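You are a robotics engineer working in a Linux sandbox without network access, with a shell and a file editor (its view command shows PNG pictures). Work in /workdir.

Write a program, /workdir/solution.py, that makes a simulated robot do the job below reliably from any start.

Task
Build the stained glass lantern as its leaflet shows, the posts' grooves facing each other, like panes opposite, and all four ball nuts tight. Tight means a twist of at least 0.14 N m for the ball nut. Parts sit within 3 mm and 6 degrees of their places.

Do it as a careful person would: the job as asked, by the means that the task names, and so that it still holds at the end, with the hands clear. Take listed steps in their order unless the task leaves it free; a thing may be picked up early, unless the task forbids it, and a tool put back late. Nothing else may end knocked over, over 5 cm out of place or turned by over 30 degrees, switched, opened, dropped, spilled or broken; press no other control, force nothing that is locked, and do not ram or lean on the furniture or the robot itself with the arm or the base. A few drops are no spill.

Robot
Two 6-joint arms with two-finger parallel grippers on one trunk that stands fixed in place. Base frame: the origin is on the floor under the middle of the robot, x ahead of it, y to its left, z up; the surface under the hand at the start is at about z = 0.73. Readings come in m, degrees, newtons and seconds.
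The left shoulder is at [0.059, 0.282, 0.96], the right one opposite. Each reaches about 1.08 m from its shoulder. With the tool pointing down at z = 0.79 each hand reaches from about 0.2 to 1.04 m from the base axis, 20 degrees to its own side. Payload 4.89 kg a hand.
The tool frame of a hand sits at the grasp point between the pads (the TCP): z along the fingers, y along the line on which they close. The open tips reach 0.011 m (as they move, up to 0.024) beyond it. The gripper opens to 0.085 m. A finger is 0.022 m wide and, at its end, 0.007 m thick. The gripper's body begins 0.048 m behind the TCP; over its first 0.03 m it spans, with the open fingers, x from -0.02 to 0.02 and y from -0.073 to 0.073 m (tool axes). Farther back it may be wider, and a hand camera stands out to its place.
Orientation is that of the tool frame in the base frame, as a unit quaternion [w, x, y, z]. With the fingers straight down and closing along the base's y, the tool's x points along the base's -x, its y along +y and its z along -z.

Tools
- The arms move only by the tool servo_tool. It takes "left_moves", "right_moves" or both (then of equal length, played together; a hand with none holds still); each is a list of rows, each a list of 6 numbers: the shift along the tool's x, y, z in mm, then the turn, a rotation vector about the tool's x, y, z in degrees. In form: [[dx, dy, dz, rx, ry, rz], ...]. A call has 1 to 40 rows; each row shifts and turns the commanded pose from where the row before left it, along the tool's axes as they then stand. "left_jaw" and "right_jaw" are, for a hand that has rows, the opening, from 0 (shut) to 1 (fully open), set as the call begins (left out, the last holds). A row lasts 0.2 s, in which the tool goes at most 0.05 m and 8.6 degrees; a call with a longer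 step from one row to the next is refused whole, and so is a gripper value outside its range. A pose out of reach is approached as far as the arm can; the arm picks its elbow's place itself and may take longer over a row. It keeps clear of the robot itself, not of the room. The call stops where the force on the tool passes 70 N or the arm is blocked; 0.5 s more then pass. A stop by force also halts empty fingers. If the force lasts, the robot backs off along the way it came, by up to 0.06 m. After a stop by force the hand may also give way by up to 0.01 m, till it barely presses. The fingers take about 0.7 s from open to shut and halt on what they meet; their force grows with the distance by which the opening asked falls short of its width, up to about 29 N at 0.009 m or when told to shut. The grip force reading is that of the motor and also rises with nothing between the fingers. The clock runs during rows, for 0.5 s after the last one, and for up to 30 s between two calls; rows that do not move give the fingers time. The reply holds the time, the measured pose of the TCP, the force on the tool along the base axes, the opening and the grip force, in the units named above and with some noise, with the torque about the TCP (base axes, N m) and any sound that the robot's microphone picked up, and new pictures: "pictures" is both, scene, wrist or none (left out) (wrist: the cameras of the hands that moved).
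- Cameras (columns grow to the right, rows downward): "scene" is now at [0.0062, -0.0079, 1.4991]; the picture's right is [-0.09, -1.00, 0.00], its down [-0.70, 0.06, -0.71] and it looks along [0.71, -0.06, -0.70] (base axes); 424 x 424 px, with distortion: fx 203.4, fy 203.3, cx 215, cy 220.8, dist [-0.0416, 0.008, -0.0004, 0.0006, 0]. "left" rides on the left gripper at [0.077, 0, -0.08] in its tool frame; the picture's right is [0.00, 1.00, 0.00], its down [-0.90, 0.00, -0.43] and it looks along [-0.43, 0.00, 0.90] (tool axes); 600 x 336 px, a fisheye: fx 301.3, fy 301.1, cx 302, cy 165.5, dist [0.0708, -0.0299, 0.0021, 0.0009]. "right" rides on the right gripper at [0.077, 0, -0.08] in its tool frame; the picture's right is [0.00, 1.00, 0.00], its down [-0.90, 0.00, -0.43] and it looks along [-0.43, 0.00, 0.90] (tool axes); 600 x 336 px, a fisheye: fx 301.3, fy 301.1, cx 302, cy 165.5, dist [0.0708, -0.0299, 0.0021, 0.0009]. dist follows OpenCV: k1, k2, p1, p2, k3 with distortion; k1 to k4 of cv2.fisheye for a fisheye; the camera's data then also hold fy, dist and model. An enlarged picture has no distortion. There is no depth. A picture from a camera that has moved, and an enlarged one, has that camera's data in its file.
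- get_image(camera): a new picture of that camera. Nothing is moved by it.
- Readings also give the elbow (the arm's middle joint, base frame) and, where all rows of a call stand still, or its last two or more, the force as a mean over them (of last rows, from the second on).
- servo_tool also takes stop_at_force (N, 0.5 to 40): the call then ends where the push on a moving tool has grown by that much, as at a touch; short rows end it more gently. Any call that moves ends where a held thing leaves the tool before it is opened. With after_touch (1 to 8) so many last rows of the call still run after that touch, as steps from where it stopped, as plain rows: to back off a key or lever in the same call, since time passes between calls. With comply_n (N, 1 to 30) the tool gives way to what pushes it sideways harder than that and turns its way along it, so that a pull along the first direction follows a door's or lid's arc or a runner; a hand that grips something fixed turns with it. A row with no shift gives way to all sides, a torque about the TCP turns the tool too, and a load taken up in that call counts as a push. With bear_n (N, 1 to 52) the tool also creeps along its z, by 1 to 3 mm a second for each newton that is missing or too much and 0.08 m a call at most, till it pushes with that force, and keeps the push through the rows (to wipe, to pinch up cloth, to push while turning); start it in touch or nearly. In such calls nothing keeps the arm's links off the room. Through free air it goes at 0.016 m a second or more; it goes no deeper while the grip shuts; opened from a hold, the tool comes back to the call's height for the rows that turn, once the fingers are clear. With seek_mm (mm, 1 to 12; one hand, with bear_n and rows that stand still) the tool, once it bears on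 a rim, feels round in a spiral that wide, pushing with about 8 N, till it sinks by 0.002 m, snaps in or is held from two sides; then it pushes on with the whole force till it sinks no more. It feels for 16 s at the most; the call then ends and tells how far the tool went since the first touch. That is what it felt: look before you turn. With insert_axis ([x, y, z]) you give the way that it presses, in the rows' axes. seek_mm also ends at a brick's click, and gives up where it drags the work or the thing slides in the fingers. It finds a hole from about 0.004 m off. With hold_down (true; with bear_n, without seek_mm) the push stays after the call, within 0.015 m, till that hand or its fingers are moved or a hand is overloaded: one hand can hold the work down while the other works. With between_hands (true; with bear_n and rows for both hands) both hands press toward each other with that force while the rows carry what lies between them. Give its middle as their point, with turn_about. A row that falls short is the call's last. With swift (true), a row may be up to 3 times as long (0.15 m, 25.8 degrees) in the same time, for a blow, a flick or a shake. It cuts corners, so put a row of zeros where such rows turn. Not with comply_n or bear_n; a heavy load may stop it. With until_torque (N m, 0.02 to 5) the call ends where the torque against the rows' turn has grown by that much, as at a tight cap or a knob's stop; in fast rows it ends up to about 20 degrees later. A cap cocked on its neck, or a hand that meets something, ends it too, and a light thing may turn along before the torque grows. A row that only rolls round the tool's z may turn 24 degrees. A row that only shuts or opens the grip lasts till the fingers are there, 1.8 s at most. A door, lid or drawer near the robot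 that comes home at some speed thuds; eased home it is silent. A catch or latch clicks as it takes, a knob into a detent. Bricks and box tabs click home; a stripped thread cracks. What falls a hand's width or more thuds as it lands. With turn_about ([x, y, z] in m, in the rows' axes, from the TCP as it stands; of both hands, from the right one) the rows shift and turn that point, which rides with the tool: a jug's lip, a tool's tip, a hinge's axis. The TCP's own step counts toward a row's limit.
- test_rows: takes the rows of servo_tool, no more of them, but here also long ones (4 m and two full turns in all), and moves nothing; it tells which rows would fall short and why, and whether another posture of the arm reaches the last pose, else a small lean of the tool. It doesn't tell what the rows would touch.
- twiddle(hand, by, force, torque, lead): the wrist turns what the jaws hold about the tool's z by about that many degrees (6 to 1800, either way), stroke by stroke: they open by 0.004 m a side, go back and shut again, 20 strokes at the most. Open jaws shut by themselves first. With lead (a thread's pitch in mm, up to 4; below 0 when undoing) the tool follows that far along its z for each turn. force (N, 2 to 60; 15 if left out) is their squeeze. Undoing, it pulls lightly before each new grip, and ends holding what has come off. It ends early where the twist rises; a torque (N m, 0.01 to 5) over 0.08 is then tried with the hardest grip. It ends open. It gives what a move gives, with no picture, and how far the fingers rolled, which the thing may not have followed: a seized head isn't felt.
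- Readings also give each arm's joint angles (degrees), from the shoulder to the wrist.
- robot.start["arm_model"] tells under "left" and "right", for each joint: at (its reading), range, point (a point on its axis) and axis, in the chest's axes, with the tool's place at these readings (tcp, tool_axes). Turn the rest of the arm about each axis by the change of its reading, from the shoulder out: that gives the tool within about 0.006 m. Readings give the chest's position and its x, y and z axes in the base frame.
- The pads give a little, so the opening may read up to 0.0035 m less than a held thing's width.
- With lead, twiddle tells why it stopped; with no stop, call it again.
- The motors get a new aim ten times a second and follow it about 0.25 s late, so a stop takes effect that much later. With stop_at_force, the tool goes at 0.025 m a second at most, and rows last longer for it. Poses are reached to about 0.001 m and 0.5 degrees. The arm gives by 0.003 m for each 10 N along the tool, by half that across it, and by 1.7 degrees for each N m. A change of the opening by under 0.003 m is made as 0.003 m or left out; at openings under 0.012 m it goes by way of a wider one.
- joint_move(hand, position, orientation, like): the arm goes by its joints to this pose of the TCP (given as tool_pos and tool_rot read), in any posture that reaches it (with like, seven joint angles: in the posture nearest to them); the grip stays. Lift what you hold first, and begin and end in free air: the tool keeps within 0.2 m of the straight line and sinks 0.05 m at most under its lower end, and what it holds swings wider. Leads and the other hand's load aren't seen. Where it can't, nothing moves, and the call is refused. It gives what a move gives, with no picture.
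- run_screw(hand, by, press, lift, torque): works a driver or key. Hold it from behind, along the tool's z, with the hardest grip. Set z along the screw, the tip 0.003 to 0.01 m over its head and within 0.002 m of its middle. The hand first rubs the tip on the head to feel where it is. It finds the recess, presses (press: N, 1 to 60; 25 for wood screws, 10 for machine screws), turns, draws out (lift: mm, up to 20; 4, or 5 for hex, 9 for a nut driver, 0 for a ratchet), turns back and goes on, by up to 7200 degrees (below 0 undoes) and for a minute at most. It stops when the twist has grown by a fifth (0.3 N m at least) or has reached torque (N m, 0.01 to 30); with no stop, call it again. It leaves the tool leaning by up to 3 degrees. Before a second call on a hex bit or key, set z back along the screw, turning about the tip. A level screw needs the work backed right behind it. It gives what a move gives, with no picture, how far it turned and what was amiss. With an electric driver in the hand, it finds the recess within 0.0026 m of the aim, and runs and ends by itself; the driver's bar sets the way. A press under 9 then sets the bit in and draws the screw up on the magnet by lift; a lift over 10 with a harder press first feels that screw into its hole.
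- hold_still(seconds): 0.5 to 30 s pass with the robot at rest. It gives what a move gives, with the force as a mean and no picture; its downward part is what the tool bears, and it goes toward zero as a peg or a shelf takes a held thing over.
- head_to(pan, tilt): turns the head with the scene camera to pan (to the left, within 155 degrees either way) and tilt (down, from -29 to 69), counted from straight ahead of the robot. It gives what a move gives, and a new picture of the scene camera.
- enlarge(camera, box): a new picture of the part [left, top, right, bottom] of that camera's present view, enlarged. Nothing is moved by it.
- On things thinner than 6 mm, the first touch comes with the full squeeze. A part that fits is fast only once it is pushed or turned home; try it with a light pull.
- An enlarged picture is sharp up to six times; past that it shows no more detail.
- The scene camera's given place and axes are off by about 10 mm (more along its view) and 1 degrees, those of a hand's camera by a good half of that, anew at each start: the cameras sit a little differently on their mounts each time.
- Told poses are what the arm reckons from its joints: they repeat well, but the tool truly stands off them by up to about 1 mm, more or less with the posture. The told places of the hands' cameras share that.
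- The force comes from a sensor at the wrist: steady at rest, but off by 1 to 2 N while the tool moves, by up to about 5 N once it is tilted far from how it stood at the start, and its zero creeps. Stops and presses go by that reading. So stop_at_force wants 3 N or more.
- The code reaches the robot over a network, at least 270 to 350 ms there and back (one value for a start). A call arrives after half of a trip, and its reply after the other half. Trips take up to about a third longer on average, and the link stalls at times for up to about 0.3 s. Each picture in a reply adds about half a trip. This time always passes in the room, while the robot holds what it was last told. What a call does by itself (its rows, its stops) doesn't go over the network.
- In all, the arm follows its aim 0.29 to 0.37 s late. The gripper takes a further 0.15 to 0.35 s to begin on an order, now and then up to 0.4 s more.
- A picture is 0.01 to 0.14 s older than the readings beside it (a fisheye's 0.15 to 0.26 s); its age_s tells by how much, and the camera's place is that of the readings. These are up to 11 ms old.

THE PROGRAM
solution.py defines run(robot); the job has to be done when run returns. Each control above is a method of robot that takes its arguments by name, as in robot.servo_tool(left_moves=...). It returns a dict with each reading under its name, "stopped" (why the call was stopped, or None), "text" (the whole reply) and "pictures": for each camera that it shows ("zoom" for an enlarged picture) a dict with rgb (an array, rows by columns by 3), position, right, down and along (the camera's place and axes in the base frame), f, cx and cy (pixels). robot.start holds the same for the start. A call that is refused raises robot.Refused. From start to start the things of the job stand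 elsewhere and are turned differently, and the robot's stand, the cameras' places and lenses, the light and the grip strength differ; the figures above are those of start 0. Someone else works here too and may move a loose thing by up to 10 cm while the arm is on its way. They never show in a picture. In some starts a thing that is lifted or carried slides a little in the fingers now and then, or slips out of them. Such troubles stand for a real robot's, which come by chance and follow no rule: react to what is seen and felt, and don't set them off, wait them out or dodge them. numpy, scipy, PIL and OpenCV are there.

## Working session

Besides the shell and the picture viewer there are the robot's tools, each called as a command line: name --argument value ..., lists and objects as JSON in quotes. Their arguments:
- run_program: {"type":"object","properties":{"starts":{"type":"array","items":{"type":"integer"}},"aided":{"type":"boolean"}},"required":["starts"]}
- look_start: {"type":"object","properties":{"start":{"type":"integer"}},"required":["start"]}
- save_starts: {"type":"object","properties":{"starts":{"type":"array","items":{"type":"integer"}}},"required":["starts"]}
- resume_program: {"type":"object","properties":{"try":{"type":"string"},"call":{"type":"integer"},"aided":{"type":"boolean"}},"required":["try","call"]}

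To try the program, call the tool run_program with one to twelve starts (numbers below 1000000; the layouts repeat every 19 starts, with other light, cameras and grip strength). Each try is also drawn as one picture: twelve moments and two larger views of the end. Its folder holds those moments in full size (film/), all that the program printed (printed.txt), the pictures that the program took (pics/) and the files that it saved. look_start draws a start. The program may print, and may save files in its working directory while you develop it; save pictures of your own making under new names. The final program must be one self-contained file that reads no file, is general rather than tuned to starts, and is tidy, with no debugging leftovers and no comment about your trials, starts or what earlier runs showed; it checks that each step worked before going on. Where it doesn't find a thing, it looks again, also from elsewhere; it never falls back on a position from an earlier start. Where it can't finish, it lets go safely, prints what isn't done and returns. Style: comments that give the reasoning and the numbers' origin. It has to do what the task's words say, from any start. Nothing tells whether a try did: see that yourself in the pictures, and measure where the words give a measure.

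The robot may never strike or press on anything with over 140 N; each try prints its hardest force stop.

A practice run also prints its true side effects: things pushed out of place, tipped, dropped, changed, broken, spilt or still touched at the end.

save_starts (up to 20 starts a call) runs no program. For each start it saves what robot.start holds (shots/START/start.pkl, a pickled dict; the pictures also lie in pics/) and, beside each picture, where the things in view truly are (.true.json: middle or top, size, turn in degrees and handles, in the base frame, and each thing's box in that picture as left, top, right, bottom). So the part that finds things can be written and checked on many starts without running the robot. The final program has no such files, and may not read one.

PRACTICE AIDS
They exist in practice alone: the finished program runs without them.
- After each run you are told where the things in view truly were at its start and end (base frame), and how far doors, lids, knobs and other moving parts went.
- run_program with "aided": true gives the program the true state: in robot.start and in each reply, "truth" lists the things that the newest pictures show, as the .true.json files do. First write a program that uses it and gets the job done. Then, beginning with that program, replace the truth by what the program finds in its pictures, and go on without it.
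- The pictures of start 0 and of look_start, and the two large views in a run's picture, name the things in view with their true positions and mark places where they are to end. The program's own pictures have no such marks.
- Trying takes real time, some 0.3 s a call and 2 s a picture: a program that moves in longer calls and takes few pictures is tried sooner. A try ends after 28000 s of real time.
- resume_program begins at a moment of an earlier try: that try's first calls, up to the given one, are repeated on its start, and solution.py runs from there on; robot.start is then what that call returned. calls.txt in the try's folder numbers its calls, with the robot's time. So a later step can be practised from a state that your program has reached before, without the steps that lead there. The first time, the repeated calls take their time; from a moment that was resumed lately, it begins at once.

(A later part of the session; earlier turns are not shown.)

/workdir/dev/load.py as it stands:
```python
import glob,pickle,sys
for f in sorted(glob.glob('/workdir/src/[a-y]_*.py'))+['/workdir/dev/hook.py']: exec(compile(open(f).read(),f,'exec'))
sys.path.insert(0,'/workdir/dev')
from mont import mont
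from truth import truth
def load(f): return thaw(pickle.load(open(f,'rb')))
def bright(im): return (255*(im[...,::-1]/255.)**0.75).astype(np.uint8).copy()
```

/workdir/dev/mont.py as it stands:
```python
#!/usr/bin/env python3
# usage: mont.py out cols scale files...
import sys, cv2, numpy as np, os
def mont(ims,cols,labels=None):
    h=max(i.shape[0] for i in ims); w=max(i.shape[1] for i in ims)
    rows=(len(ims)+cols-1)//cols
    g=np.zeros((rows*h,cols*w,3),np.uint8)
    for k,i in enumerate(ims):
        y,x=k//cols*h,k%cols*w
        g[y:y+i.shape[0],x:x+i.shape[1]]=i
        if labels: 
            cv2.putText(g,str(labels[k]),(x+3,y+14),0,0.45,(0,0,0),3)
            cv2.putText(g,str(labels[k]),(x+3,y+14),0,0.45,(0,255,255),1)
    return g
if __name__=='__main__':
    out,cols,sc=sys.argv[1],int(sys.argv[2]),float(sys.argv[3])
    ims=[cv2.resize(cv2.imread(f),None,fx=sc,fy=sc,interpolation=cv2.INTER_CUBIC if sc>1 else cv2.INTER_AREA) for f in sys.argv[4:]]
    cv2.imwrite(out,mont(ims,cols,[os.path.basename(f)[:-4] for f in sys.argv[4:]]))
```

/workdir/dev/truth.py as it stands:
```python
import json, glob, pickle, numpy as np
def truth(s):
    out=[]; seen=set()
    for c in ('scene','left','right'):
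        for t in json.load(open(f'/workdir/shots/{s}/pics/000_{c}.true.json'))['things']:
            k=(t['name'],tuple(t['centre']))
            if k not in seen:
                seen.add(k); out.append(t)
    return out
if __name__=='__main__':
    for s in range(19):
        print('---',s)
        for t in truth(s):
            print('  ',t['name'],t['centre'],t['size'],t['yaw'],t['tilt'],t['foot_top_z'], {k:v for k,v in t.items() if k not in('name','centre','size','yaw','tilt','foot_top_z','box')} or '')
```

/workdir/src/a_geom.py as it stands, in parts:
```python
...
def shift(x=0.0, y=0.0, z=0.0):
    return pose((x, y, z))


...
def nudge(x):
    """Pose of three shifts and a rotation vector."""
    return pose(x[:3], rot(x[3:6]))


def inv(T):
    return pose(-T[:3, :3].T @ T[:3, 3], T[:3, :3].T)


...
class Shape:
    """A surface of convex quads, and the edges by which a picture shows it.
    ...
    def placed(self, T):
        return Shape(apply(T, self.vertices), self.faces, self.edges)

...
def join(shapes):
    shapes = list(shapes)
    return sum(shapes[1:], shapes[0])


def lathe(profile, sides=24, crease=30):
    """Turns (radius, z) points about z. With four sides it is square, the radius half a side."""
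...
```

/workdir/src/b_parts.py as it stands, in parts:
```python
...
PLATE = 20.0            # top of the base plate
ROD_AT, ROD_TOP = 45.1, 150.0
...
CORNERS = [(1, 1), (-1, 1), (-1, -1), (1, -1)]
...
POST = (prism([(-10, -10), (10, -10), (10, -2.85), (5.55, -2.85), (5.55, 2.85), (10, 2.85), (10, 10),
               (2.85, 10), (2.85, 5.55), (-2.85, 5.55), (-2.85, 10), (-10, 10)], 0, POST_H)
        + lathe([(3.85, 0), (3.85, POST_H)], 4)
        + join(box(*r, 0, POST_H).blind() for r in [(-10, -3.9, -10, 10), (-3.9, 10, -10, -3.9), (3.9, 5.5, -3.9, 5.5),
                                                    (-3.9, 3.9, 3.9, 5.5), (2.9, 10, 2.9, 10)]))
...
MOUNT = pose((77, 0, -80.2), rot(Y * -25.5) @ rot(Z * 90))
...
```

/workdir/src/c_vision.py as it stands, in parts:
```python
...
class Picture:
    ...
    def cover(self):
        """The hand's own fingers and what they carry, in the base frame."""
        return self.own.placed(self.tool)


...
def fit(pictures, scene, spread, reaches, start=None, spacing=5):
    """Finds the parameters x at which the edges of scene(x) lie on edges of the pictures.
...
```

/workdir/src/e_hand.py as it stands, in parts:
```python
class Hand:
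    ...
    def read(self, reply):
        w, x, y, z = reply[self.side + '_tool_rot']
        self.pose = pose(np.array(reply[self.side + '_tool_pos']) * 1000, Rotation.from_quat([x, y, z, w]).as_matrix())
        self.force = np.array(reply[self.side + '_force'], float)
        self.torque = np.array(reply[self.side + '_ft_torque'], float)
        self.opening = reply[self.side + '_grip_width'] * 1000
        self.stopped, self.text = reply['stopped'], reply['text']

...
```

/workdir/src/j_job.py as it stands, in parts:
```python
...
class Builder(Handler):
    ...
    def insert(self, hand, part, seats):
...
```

```bash
cd /workdir; cat $(ls -d runs/* | tail -1)/log.txt
```

```text
calib [  3.18   0.41 -14.32   0.16  -0.24  -0.28   0.59   0.93   1.65   0.02   0.04   0.97] [0.9  0.93 0.86 0.9  0.89 0.91]
calib [-3.14  5.99 -8.21 -0.12  0.16  0.21 -0.73  0.52 -1.27  0.06 -0.01 -0.26] [0.89 0.92 0.83 0.9  0.9  0.92]
== state survey call 45
##### dish
measure dish [538.78 -66.31 730.76] yaw -0.30 tilt 0.22 q 0.81 moved [-1.22 -2.31 -5.59] 0.3s
 follow dish q 0.88 [-0.04 -0.23 -0.06] [-0.05 -0.14  0.25]
 close_on #54 dish tool [538.6 -66.3 757. ] yaw 135.08 tilt 179.43 held [-0.15  0.    0.09] F [-0.4  0.2  0.5] T [-30. -80.  10.] open 45.5 
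 held dish q 0.83 [ 0.17 -0.08 -0.25] [-0.15  0.16 -0.09] open 45.5
 held dish q 0.83 [ 0.2  -0.   -0.17] [-0.    0.2  -0.03] open 45.5
 lantern q 0.88 [ 0.01 -0.09  0.33] [-0.01 -0.07 -0.02]
 held dish q 0.86 [ 0.21 -0.04 -0.36] [ 0.01  0.   -0.03] open 45.5
 lantern q 0.93 [ 0.01 -0.08  0.27] [-0.02 -0.02 -0.05]
 line_up #66 [ 0.14 -0.15  6.69] [0.08 0.11 0.05] F [-0.6  0.6 -0.3] T [-100.  -90.   30.] open 45.5 
 sink #67 to 0.0 [-0.32  0.24  2.19] [0.08 0.11 0.05] F [-0.1  0.5  0.7] T [-90. -50.  20.] open 45.5 stopped in row 14 (right hand): the force on the tool changed by as much as was asked; the commanded pose now lies on the row's line, as far along as the tool got
STUCK
== state dish call 69
##### light
measure light [865.18  26.41 730.91] yaw -0.09 tilt 0.54 q 0.92 moved [-0.82 -1.59 -2.59] 0.2s
 follow light q 0.97 [ 0.28 -0.36  0.68] [-0.23  0.22 -0.09]
 close_on #83 light tool [866.6  20.9 757.9] yaw -75.20 tilt 167.74 held [-0.4   0.    0.32] F [0.3 0.1 0. ] T [-20.  40.  50.] open 38.0 
 held light q 0.84 [ 0.23  0.01 -0.42] [-0.28 -0.34  0.08] open 38.0
 held light q 0.84 [-0.03 -0.04  0.13] [0.06 0.09 0.07] open 38.0
 lower_onto_table #91 [ 455.63 -113.43  730.39] yaw 0.12 tilt 0.00 tilt 0 tool [ 455.08 -116.51  757.09] yaw -74.92 tilt 168.33
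measure light [ 455.09 -113.05  732.16] yaw 0.59 tilt 0.36 q 0.98 moved [-0.55  0.37  1.78] 0.2s
 follow light q 0.99 [-0.02 -0.05  0.08] [-0.23 -0.11  0.32]
 close_on #100 light tool [ 455.3 -113.3  762.3] yaw -164.37 tilt 179.77 held [0.17 0.   0.25] F [-0.3  0.6  0.5] T [-110.  -50.   30.] open 38.0 
 held light q 0.87 [-0.11 -0.07 -0.21] [-0.05  0.13 -0.06] open 38.0
 held light q 0.87 [ 0.07 -0.02 -0.12] [ 0.06 -0.07 -0.07] open 38.0
 lantern q 0.88 [ 0.12  0.04 -0.06] [0.05 0.02 0.03]
 held light q 0.88 [ 0.09  0.02 -0.24] [-0.08 -0.11 -0.09] open 38.0
 lantern q 0.89 [-0.28 -0.    0.05] [0.   0.02 0.03]
 line_up #116 [ 0.19 -0.12 11.84] [-0.23 -0.15  0.17] F [-0.3  0.   0.2] T [-30. -30.  20.] open 38.0 
 sink #117 to 3.1 [0.35 0.04 4.14] [-0.23 -0.15  0.17] F [-0.4  0.2  1.4] T [-10. -80.  10.] open 38.0 stopped in row 18 (right hand): the force on the tool changed by as much as was asked; the commanded pose now lies on the row's line, as far along as the tool got
STUCK
== state light call 119
##### post 1
measure post 1 [609.5   88.57 741.04] yaw 93.03 tilt 0.06 q 0.88 moved [0.05 2.48 1.04] 0.2s
 follow post 1 q 0.95 [-0.07 -0.38 -0.38] [ 0.09  0.02 -0.04]
 close_on #133 post 1 tool [609.4  88.1 846.3] yaw 92.92 tilt 179.89 held [-0.05  0.   -1.1 ] F [-0.3  0.1  0.5] T [  0. -10.   0.] open 20.0 
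 held post 1 q 0.84 [-0.52 -0.07  1.12] [ 0.01  0.5  -0.01] open 20.0
 held post 1 q 0.81 [0.36 0.22 1.58] [-0.13  0.03 -0.09] open 20.0
 lantern q 0.88 [1.18 1.01 0.83] [ 0.02 -0.15  0.3 ]
 held post 1 q 0.82 [ 0.76 -0.04  0.36] [-0.    0.57 -0.04] open 20.0
 lantern q 0.89 [-0.35  0.12 -0.33] [ 0.04  0.02 -0.02]
 line_up #143 [ -0.13  -0.13 132.6 ] [ 0.17  0.01 -0.29] F [-0.2  0.5 -0.3] T [-30. -10. -20.] open 20.0 
 sink #144 to 124.0 [ -0.04  -0.11 123.9 ] [ 0.17  0.01 -0.29] F [-0.4  0.3 -0.2] T [  0. -20.   0.] open 20.0 
 sink #146 to 3.0 [-1.28  0.7   1.79] [ 0.18 -0.31 -0.13] F [-0.1  3.1  0.9] T [ 30. -30.  10.] open 20.0 
 sink #147 to -1.5 [-1.37  0.49 -0.01] [ 0.18 -0.31 -0.29] F [-0.4  1.5  0.8] T [  0. -80.   0.] open 20.0 stopped in row 7 (left hand): the force on the tool changed by as much as was asked; the commanded pose now lies on the row's line, as far along as the tool got
== state post 1 call 149
##### post 2
measure post 2 [607.39 132.74 740.97] yaw -87.45 tilt 0.18 q 0.82 moved [0.24 2.71 0.97] 0.1s
 follow post 2 q 0.88 [-0.25 -0.53 -0.09] [0.03 0.05 0.63]
 close_on #162 post 2 tool [607.  132.2 849.1] yaw 93.24 tilt 179.74 held [-0.12  0.    1.48] F [-0.6  0.6  0.5] T [ -50. -100.   30.] open 20.0 
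 held post 2 q 0.86 [-1.59  0.08  1.17] [-0.09 -0.12 -0.03] open 20.0
 held post 2 q 0.88 [0.91 0.05 0.61] [-0.04  0.69  0.04] open 20.0
 lantern q 0.83 [-0.26 -0.2  -0.08] [ 0.21 -0.21 -0.13]
 held post 2 q 0.84 [-0.05 -0.06  0.2 ] [0.02 0.06 0.1 ] open 20.0
 lantern q 0.83 [ 0.4  -0.17 -0.11] [ 0.07 -0.05 -0.  ]
 line_up #175 [  0.19   0.09 132.18] [-0.11  0.15 -0.09] F [-0.7  0.2  0. ] T [-10. -50. -20.] open 20.0 
 sink #176 to 124.0 [ -0.05  -0.09 123.98] [-0.11  0.15 -0.09] F [-0.6  0.2  0.4] T [-20. -70. -10.] open 20.0 
 sink #178 to 3.0 [ 1.26 -0.72  2.68] [-0.11  0.15 -0.09] F [-0.8  0.9  1.3] T [-40. -60. -10.] open 20.0 
 sink #179 to -1.5 [ 1.17 -0.36 -0.93] [ 0.12  0.16 -0.09] F [-0.6  0.6  0.8] T [-90. -80. -10.] open 20.0 stopped in row 9 (left hand): the force on the tool changed by as much as was asked; the commanded pose now lies on the row's line, as far along as the tool got
== state post 2 call 181
##### post 3
measure post 3 [604.98 176.55 740.24] yaw 92.86 tilt 0.16 q 0.75 moved [0.13 2.58 0.24] 0.1s
 follow post 3 q 0.89 [-0.12  0.15 -0.22] [-0.17  0.01  0.36]
 close_on #195 post 3 tool [604.4 177.  845.8] yaw -86.52 tilt 179.31 held [-0.12  0.   -0.96] F [-0.9  0.6  0.1] T [ -70. -110.  -10.] open 20.0 
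 held post 3 q 0.82 [-0.63  0.2   0.27] [-0.2   0.05  0.2 ] open 20.0
 held post 3 q 0.90 [ 0.16 -0.07  1.37] [ 0.09  0.05 -0.21] open 20.0
 lantern q 0.85 [ 0.22 -0.38  0.7 ] [-0.41  0.26 -0.03]
 held post 3 q 0.88 [-0.01 -0.07  0.18] [ 0.03  0.06 -0.06] open 20.0
 lantern q 0.87 [-0.06  0.21 -0.3 ] [-0.04  0.02 -0.08]
 line_up #207 [  0.07  -0.06 132.75] [-0.09  0.03  0.12] F [-0.8  0.1 -0.4] T [  30. -110.  -10.] open 20.0 
 sink #208 to 124.0 [  0.04   0.13 124.05] [-0.09  0.03  0.12] F [-1.   0.2  0.4] T [  10. -120.   10.] open 20.0 
 sink #210 to 3.0 [ 1.2  -0.81 32.45] [-0.25  0.03  0.12] F [-1.  -0.6 -1.1] T [-30. -40.   0.] open 20.0 stopped in row 8 (left hand): the force on the tool changed by as much as was asked; the commanded pose now lies on the row's line, as far along as the tool got
STUCK
== state post 3 call 212
##### post 4
measure post 4 [602.34 220.19 741.07] yaw -177.10 tilt 0.12 q 0.86 moved [-0.21  2.28  1.07] 0.1s
 follow post 4 q 0.88 [-0.12 -0.13 -0.23] [0.01 0.12 0.1 ]
 close_on #226 post 4 tool [602.2 219.9 849.5] yaw -176.91 tilt 179.84 held [-0.02  0.    1.93] F [-0.7 -0.1  0.5] T [ 30. -70. -10.] open 20.0 
 held post 4 q 0.81 [0.07 0.13 0.52] [-0.12  0.48  0.05] open 20.0
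!! line_up the left hand was stopped on its way: stopped in row 5 (left hand): the held thing left the tool; the commanded pose is now the measured one
```

```bash
cd /workdir/runs/013_start0; ls ov | tr '\n' ' '; python3 /workdir/dev/mont.py /workdir/view/a.png 2 1 $(ls ov/*lantern* | sed -n '2p;6p') $(ls ov/*h_post1* | sed -n '1p;3p')
```

```text
000_dish.jpg 001_dish.jpg 002_f_dish.jpg 003_h_dish.jpg 004_h_dish.jpg 005_lantern.jpg 006_h_dish.jpg 007_lantern.jpg 008_light.jpg 009_light.jpg 010_f_light.jpg 011_h_light.jpg 012_h_light.jpg 013_light.jpg 014_light.jpg 015_f_light.jpg 016_h_light.jpg 017_h_light.jpg 018_lantern.jpg 019_h_light.jpg 020_lantern.jpg 021_post1.jpg 022_post1.jpg 023_f_post1.jpg 024_h_post1.jpg 025_h_post1.jpg 026_lantern.jpg 027_h_post1.jpg 028_lantern.jpg 029_post2.jpg 030_post2.jpg 031_f_post2.jpg 032_h_post2.jpg 033_h_post2.jpg 034_lantern.jpg 035_h_post2.jpg 036_lantern.jpg 037_post3.jpg 038_post3.jpg 039_f_post3.jpg 040_h_post3.jpg 041_h_post3.jpg 042_lantern.jpg 043_h_post3.jpg 044_lantern.jpg 045_post4.jpg 046_post4.jpg 047_f_post4.jpg 048_h_post4.jpg 
```

View /workdir/view/a.png

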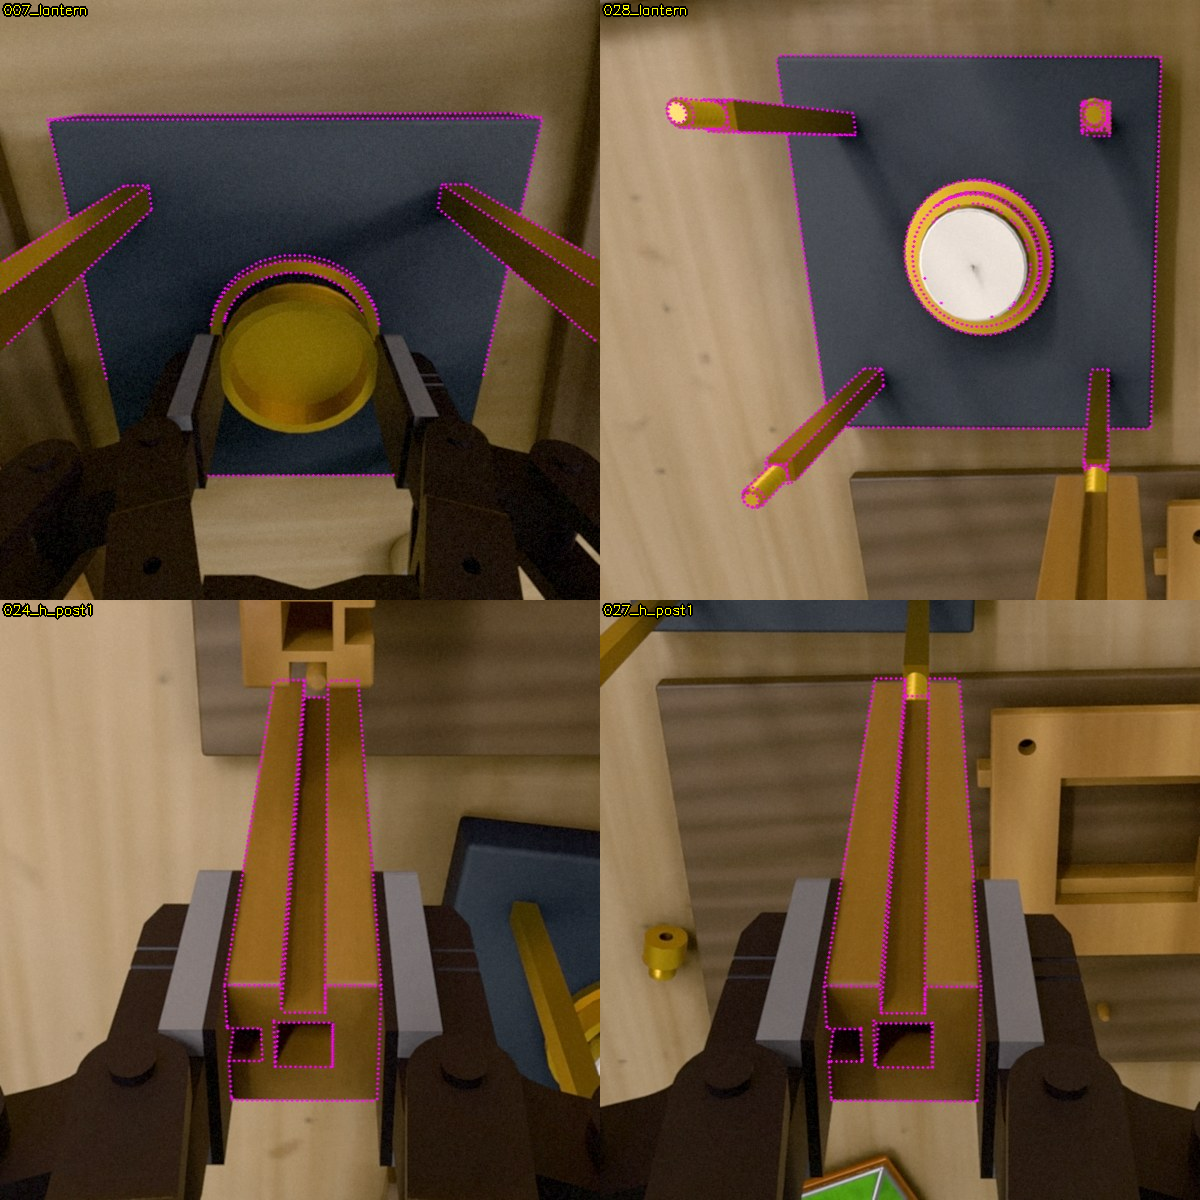

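```bash
cd /workdir; cat > dev/meas5.py <<'E'
exec(open('/workdir/dev/load.py').read())
def base(p):
    pl=PLATE+p[0]; h=66+p[3]; ra=ROD_AT+p[4]
    rod=(lathe([(3.45, pl), (3.45, 127+p[5]), (2.9, 130.5+p[5])], 4)+ lathe([(2.95, 130.5+p[5]), (2.95, 148.5), (2.0, ROD_TOP), (0, ROD_TOP)], 12))
    return (lathe([(h, p[1]), (h, pl), (0, pl)], 4) + join(rod.placed(shift(ra*x,ra*y)) for x,y in CORNERS)
        + lathe([(27.45, pl), (27.45, PLATE + 4.5+p[2]), (23.55, PLATE + 4.5+p[2]), (23.55, pl)]))
for f in glob.glob('runs/013_start0/data/*calib*')+glob.glob('runs/011_start9/data/*calib*'):
    P,B=load(f); covers=[p.cover() for p in P]
    def scene(x):
        b=base(x[12:]).placed(B@nudge(x[6:12]))
        return [(b+c).placed(inv(p.tool@MOUNT@nudge(x[:6]))) for p,c in zip(P,covers)]
    sp=(10, 10, 12, 0.6, 0.6, 0.6, 12, 12, 2, 0.2, 0.2, 4)
    x,q=fit(P,scene,sp+(1e-3,)*6,(60,40,24,12,6,3,3),spacing=7)
    x[12]=1
    x,q2=fit(P,scene,sp+(2,2,2,1,.5,2),(8,6,4,3,3,3),x,spacing=4)
    print(x[:3],'z',(B@nudge(x[6:12]))[2,3].round(2),x[12:],q.mean().round(3),q2.mean().round(3))
E
python3 dev/meas5.py; python3 - <<'E'
import sys; sys.path.insert(0,'/workdir/dev')
from truth import truth
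for t in truth(0): print({k:v for k,v in t.items() if k!='box'})
E
```

```text
[-3.23  5.81 -7.98] z 730.28 [ 0.23  1.33 -0.2  -0.13  0.04 -0.01] 0.889 0.893
[  3.19   0.08 -14.18] z 731.54 [ 0.2   1.71 -0.21 -0.13  0.08 -0.03] 0.895 0.904
[-3.93  1.95 -8.38] z 731.1 [-0.3   1.85 -0.12 -0.08  0.12  0.05] 0.888 0.89
[ 4.03 -3.08 -4.69] z 731.41 [ 0.24  1.27 -0.13 -0.19  0.09  0.01] 0.885 0.896
{'name': 'lantern base', 'centre': [0.717, -0.031, 0.805], 'size': [0.132, 0.132, 0.15], 'yaw': -94.0, 'tilt': 0, 'foot_top_z': [0.73, 0.88]}
{'name': 'candle dish', 'centre': [0.539, -0.066, 0.736], 'size': [0.046, 0.046, 0.012], 'yaw': 128.0, 'tilt': 0, 'foot_top_z': [0.73, 0.742]}
{'name': 'tea light', 'centre': [0.866, 0.027, 0.738], 'size': [0.038, 0.038, 0.017], 'yaw': -75.0, 'tilt': 0, 'foot_top_z': [0.73, 0.747]}
{'name': 'grooved corner post', 'centre': [0.602, 0.22, 0.795], 'size': [0.02, 0.02, 0.11], 'yaw': -177.0, 'tilt': 0, 'foot_top_z': [0.74, 0.85]}
{'name': 'grooved corner post', 'centre': [0.604, 0.176, 0.795], 'size': [0.02, 0.02, 0.11], 'yaw': 93.0, 'tilt': 0, 'foot_top_z': [0.74, 0.85]}
{'name': 'grooved corner post', 'centre': [0.607, 0.132, 0.795], 'size': [0.02, 0.02, 0.11], 'yaw': -87.0, 'tilt': 0, 'foot_top_z': [0.74, 0.85]}
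{'name': 'grooved corner post', 'centre': [0.609, 0.088, 0.795], 'size': [0.02, 0.02, 0.11], 'yaw': 93.0, 'tilt': 0, 'foot_top_z': [0.74, 0.85]}
{'name': 'tulip pane', 'centre': [0.732, 0.229, 0.794], 'size': [0.077, 0.004, 0.108], 'yaw': -177.0, 'tilt': 2, 'foot_top_z': [0.74, 0.848]}
{'name': 'diamond pane', 'centre': [0.739, 0.097, 0.794], 'size': [0.077, 0.004, 0.108], 'yaw': -177.0, 'tilt': 2, 'foot_top_z': [0.74, 0.848]}
{'name': 'tulip pane', 'centre': [0.734, 0.185, 0.794], 'size': [0.077, 0.004, 0.108], 'yaw': -177.0, 'tilt': 2, 'foot_top_z': [0.74, 0.848]}
{'name': 'diamond pane', 'centre': [0.736, 0.141, 0.794], 'size': [0.077, 0.004, 0.108], 'yaw': -177.0, 'tilt': 2, 'foot_top_z': [0.74, 0.848]}
{'name': 'top frame', 'centre': [0.84, -0.194, 0.756], 'size': [0.118, 0.118, 0.008], 'yaw': 87.0, 'tilt': 0, 'foot_top_z': [0.752, 0.76]}
{'name': 'lantern roof', 'centre': [0.698, -0.445, 0.756], 'size': [0.07, 0.07, 0.053], 'yaw': -158.0, 'tilt': 0, 'foot_top_z': [0.73, 0.783]}
{'name': 'ball nut', 'centre': [0.623, -0.256, 0.74], 'size': [0.02, 0.02, 0.024], 'yaw': 161.0, 'tilt': 88, 'foot_top_z': [0.726, 0.754]}
{'name': 'ball nut', 'centre': [0.921, -0.243, 0.74], 'size': [0.02, 0.02, 0.024], 'yaw': -114.0, 'tilt': 90, 'foot_top_z': [0.73, 0.75]}
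{'name': 'ball nut', 'centre': [0.921, -0.089, 0.74], 'size': [0.02, 0.02, 0.024], 'yaw': -9.0, 'tilt': 90, 'foot_top_z': [0.73, 0.75]}
```

```bash
cd /workdir; cat > dev/meas5.py <<'E'
exec(open('/workdir/dev/load.py').read())
def base(p):
    pl=PLATE+p[0]; h=66+p[3]; ra=ROD_AT+p[4]
    rod=(lathe([(3.45, PLATE+p[6]), (3.45, 127+p[5]), (2.9, 130.5+p[5])], 4)+ lathe([(2.95, 130.5+p[5]), (2.95, 148.5), (2.0, ROD_TOP), (0, ROD_TOP)], 12))
    return (lathe([(h, p[1]), (h, pl), (0, pl)], 4) + join(rod.placed(shift(ra*x,ra*y)) for x,y in CORNERS)
        + lathe([(27.45+p[8], PLATE+p[7]), (27.45+p[8], PLATE + 4.5+p[2]), (23.55+p[9], PLATE + 4.5+p[2]), (23.55+p[9], PLATE+p[7])]))
for f in glob.glob('runs/013_start0/data/*calib*')+glob.glob('runs/011_start9/data/*calib*'):
    P,B=load(f); covers=[p.cover() for p in P]
    def scene(x):
        b=base(x[12:]).placed(B@nudge(x[6:12]))
        return [(b+c).placed(inv(p.tool@MOUNT@nudge(x[:6]))) for p,c in zip(P,covers)]
    sp=(10, 10, 12, 0.6, 0.6, 0.6, 12, 12, 2, 0.2, 0.2, 4)
    x,q=fit(P,scene,sp+(1e-3,)*10,(60,40,24,12,6,3,3),spacing=7)
    x[12]=1
    x,q2=fit(P,scene,sp+(2,2,2,1,.5,2,2,2,.5,.5),(8,6,4,3,3,3),x,spacing=3)
    print('z',(B@nudge(x[6:12]))[2,3].round(2),x[12:],q2.mean().round(3))
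P,S,G=load(sorted(glob.glob('runs/013_start0/data/*lantern*'))[0]); a=bright(P[0].rgb)
P,B=load(glob.glob('runs/013_start0/data/*calib*')[0]); b=bright(P[0].rgb)
cv2.imwrite('view/a.png',np.hstack([a,b]))
E
python3 dev/meas5.py
```

```text
z 730.95 [-1.31  1.06 -1.08  0.39  0.3  -0.2  -0.    3.38  0.28 -0.02] 0.922
z 732.16 [-1.12  1.32 -1.01  0.35  0.33 -0.13  0.21  3.46  0.27 -0.02] 0.927
z 732.33 [-2.39  0.69 -1.69  0.75  0.59 -0.35 -0.89  2.78  0.56 -0.05] 0.913
z 732.56 [-1.75  0.25 -1.56  0.63  0.58 -0.32 -0.55  2.91  0.45  0.05] 0.916
```

View /workdir/view/a.png

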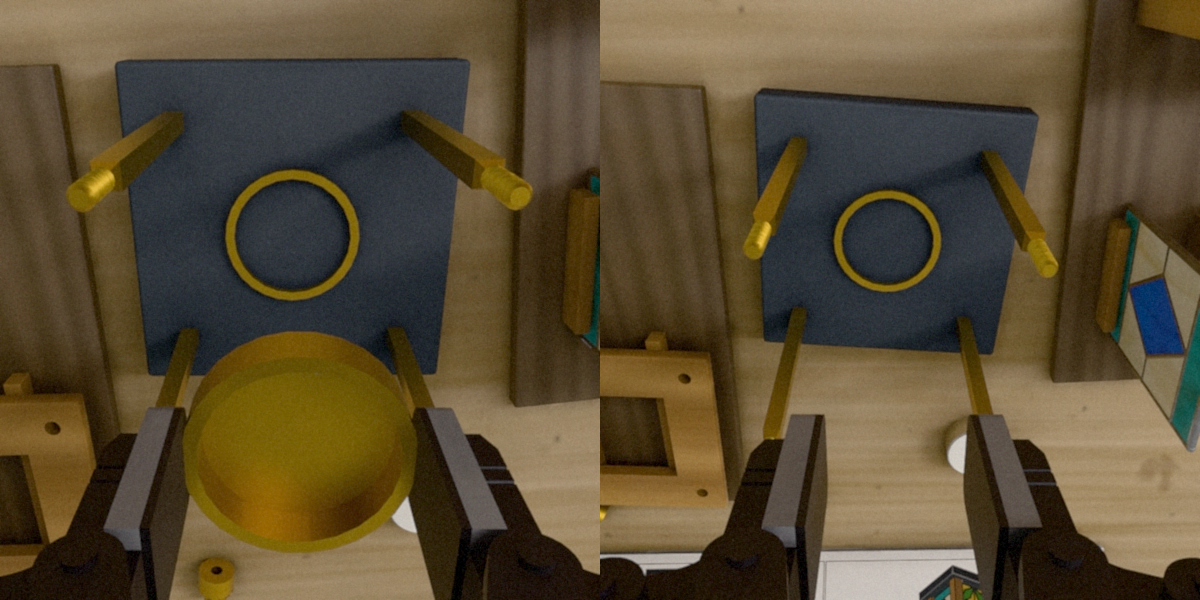

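```bash
cd /workdir; cat > dev/meas5.py <<'E'
exec(open('/workdir/dev/load.py').read())
names='edge bottom half rodat taper rodfoot ringtop ringfoot ro ri sq rr'.split()
p0=np.array([21,1,66,45,127,22,25,22,27.5,23.55,3.45,2.95])
def base(d):
    e,b,h,ra,tp,rf,rt,rb,ro,ri,sq,rr=p0+d
    rod=(lathe([(sq, rf), (sq, tp), (2.9, tp+3.5)], 4)+ lathe([(rr, tp+3.5), (rr, 148.5), (2.0, ROD_TOP), (0, ROD_TOP)], 12))
    return (lathe([(h, b), (h, e), (0, e)], 4) + join(rod.placed(shift(ra*x,ra*y)) for x,y in CORNERS)
        + lathe([(ro, rb), (ro, rt), (ri, rt), (ri, rb)]))
L=sorted(glob.glob('runs/013_start0/data/*lantern*'))
for f,ex in zip(sorted(glob.glob('runs/013_start0/data/*calib*')),(L[4:6],L[:2])):
    P,B=load(f); P+=[load(l)[0][0] for l in ex]; covers=[p.cover() for p in P]
    def scene(x):
        b=base(x[12:]).placed(B@nudge(x[6:12]))
        return [(b+c).placed(inv(p.tool@MOUNT@nudge(x[:6]))) for p,c in zip(P,covers)]
    sp=(10, 10, 12, 0.6, 0.6, 0.6, 12, 12, 2, 0.2, 0.2, 4)
    x,q=fit(P,scene,sp+(1e-3,)*12,(60,40,24,12,6,3,3),spacing=7)
    x,q2=fit(P,scene,sp+(2,2,1,.5,2,2,2,2,.5,.5,.3,.3),(8,6,4,3,3,3),x,spacing=3)
    print(x[:3],'z',(B@nudge(x[6:12]))[2,3].round(2),dict(zip(names,(p0+x[12:]).round(2).tolist())),q.mean().round(3),q2.mean().round(3))
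# post size from the hand pictures, z fixed by prior
for f in sorted(glob.glob('runs/013_start0/data/*h_post*'))[::3]:
    part,p=load(f)
    def scene(x):
        V=POST.vertices.copy(); V[:,:2]*=np.where(np.abs(V[:,:2])>9,1+x[6]/10,np.where(np.abs(np.abs(V[:,:2])-3.85)<.01,1+x[7]/3.85,np.where(np.abs(np.abs(V[:,:2])-2.85)<.01,1+x[8]/2.85,np.where(np.abs(V[:,:2]-5.55)<.01,1+x[9]/5.55,1))))
        return [(Shape(V,POST.faces,POST.edges).placed(p.tool@nudge(x[:6])@part.held)+p.cover()).placed(inv(p.camera))]
    x,q=fit([p],scene,(2,1,3,.3,.3,.4,.5,.5,.5,.5),(20,10,5,3,3,3)); print(x,q)
E
python3 dev/meas5.py
```

```text
[  3.19   0.   -13.99] z 731.47 {'edge': 19.67, 'bottom': 2.6, 'half': 65.96, 'rodat': 45.12, 'taper': 127.11, 'rodfoot': 21.1, 'ringtop': 24.3, 'ringfoot': 24.28, 'ro': 27.5, 'ri': 23.42, 'sq': 3.43, 'rr': 2.9} 0.886 0.915
[-2.96  5.67 -6.88] z 729.99 {'edge': 20.24, 'bottom': 1.3, 'half': 65.66, 'rodat': 44.98, 'taper': 126.75, 'rodfoot': 21.32, 'ringtop': 24.75, 'ringfoot': 24.73, 'ro': 27.41, 'ri': 23.35, 'sq': 3.45, 'rr': 2.87} 0.889 0.938
[-2.06 -0.1   1.74 -0.    0.6   0.04  0.02  0.17  0.07  0.13] [0.84]
[-3.72 -0.16  3.92 -0.08  0.5   0.2   0.19  0.18  0.17  0.24] [0.93]
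[-1.36 -0.2   0.99 -0.21  0.24  0.22  0.04  0.11  0.06  0.2 ] [0.86]
[-0.59 -0.06  0.14  0.06  0.47  0.08 -0.26  0.03  0.04  0.06] [0.84]
```

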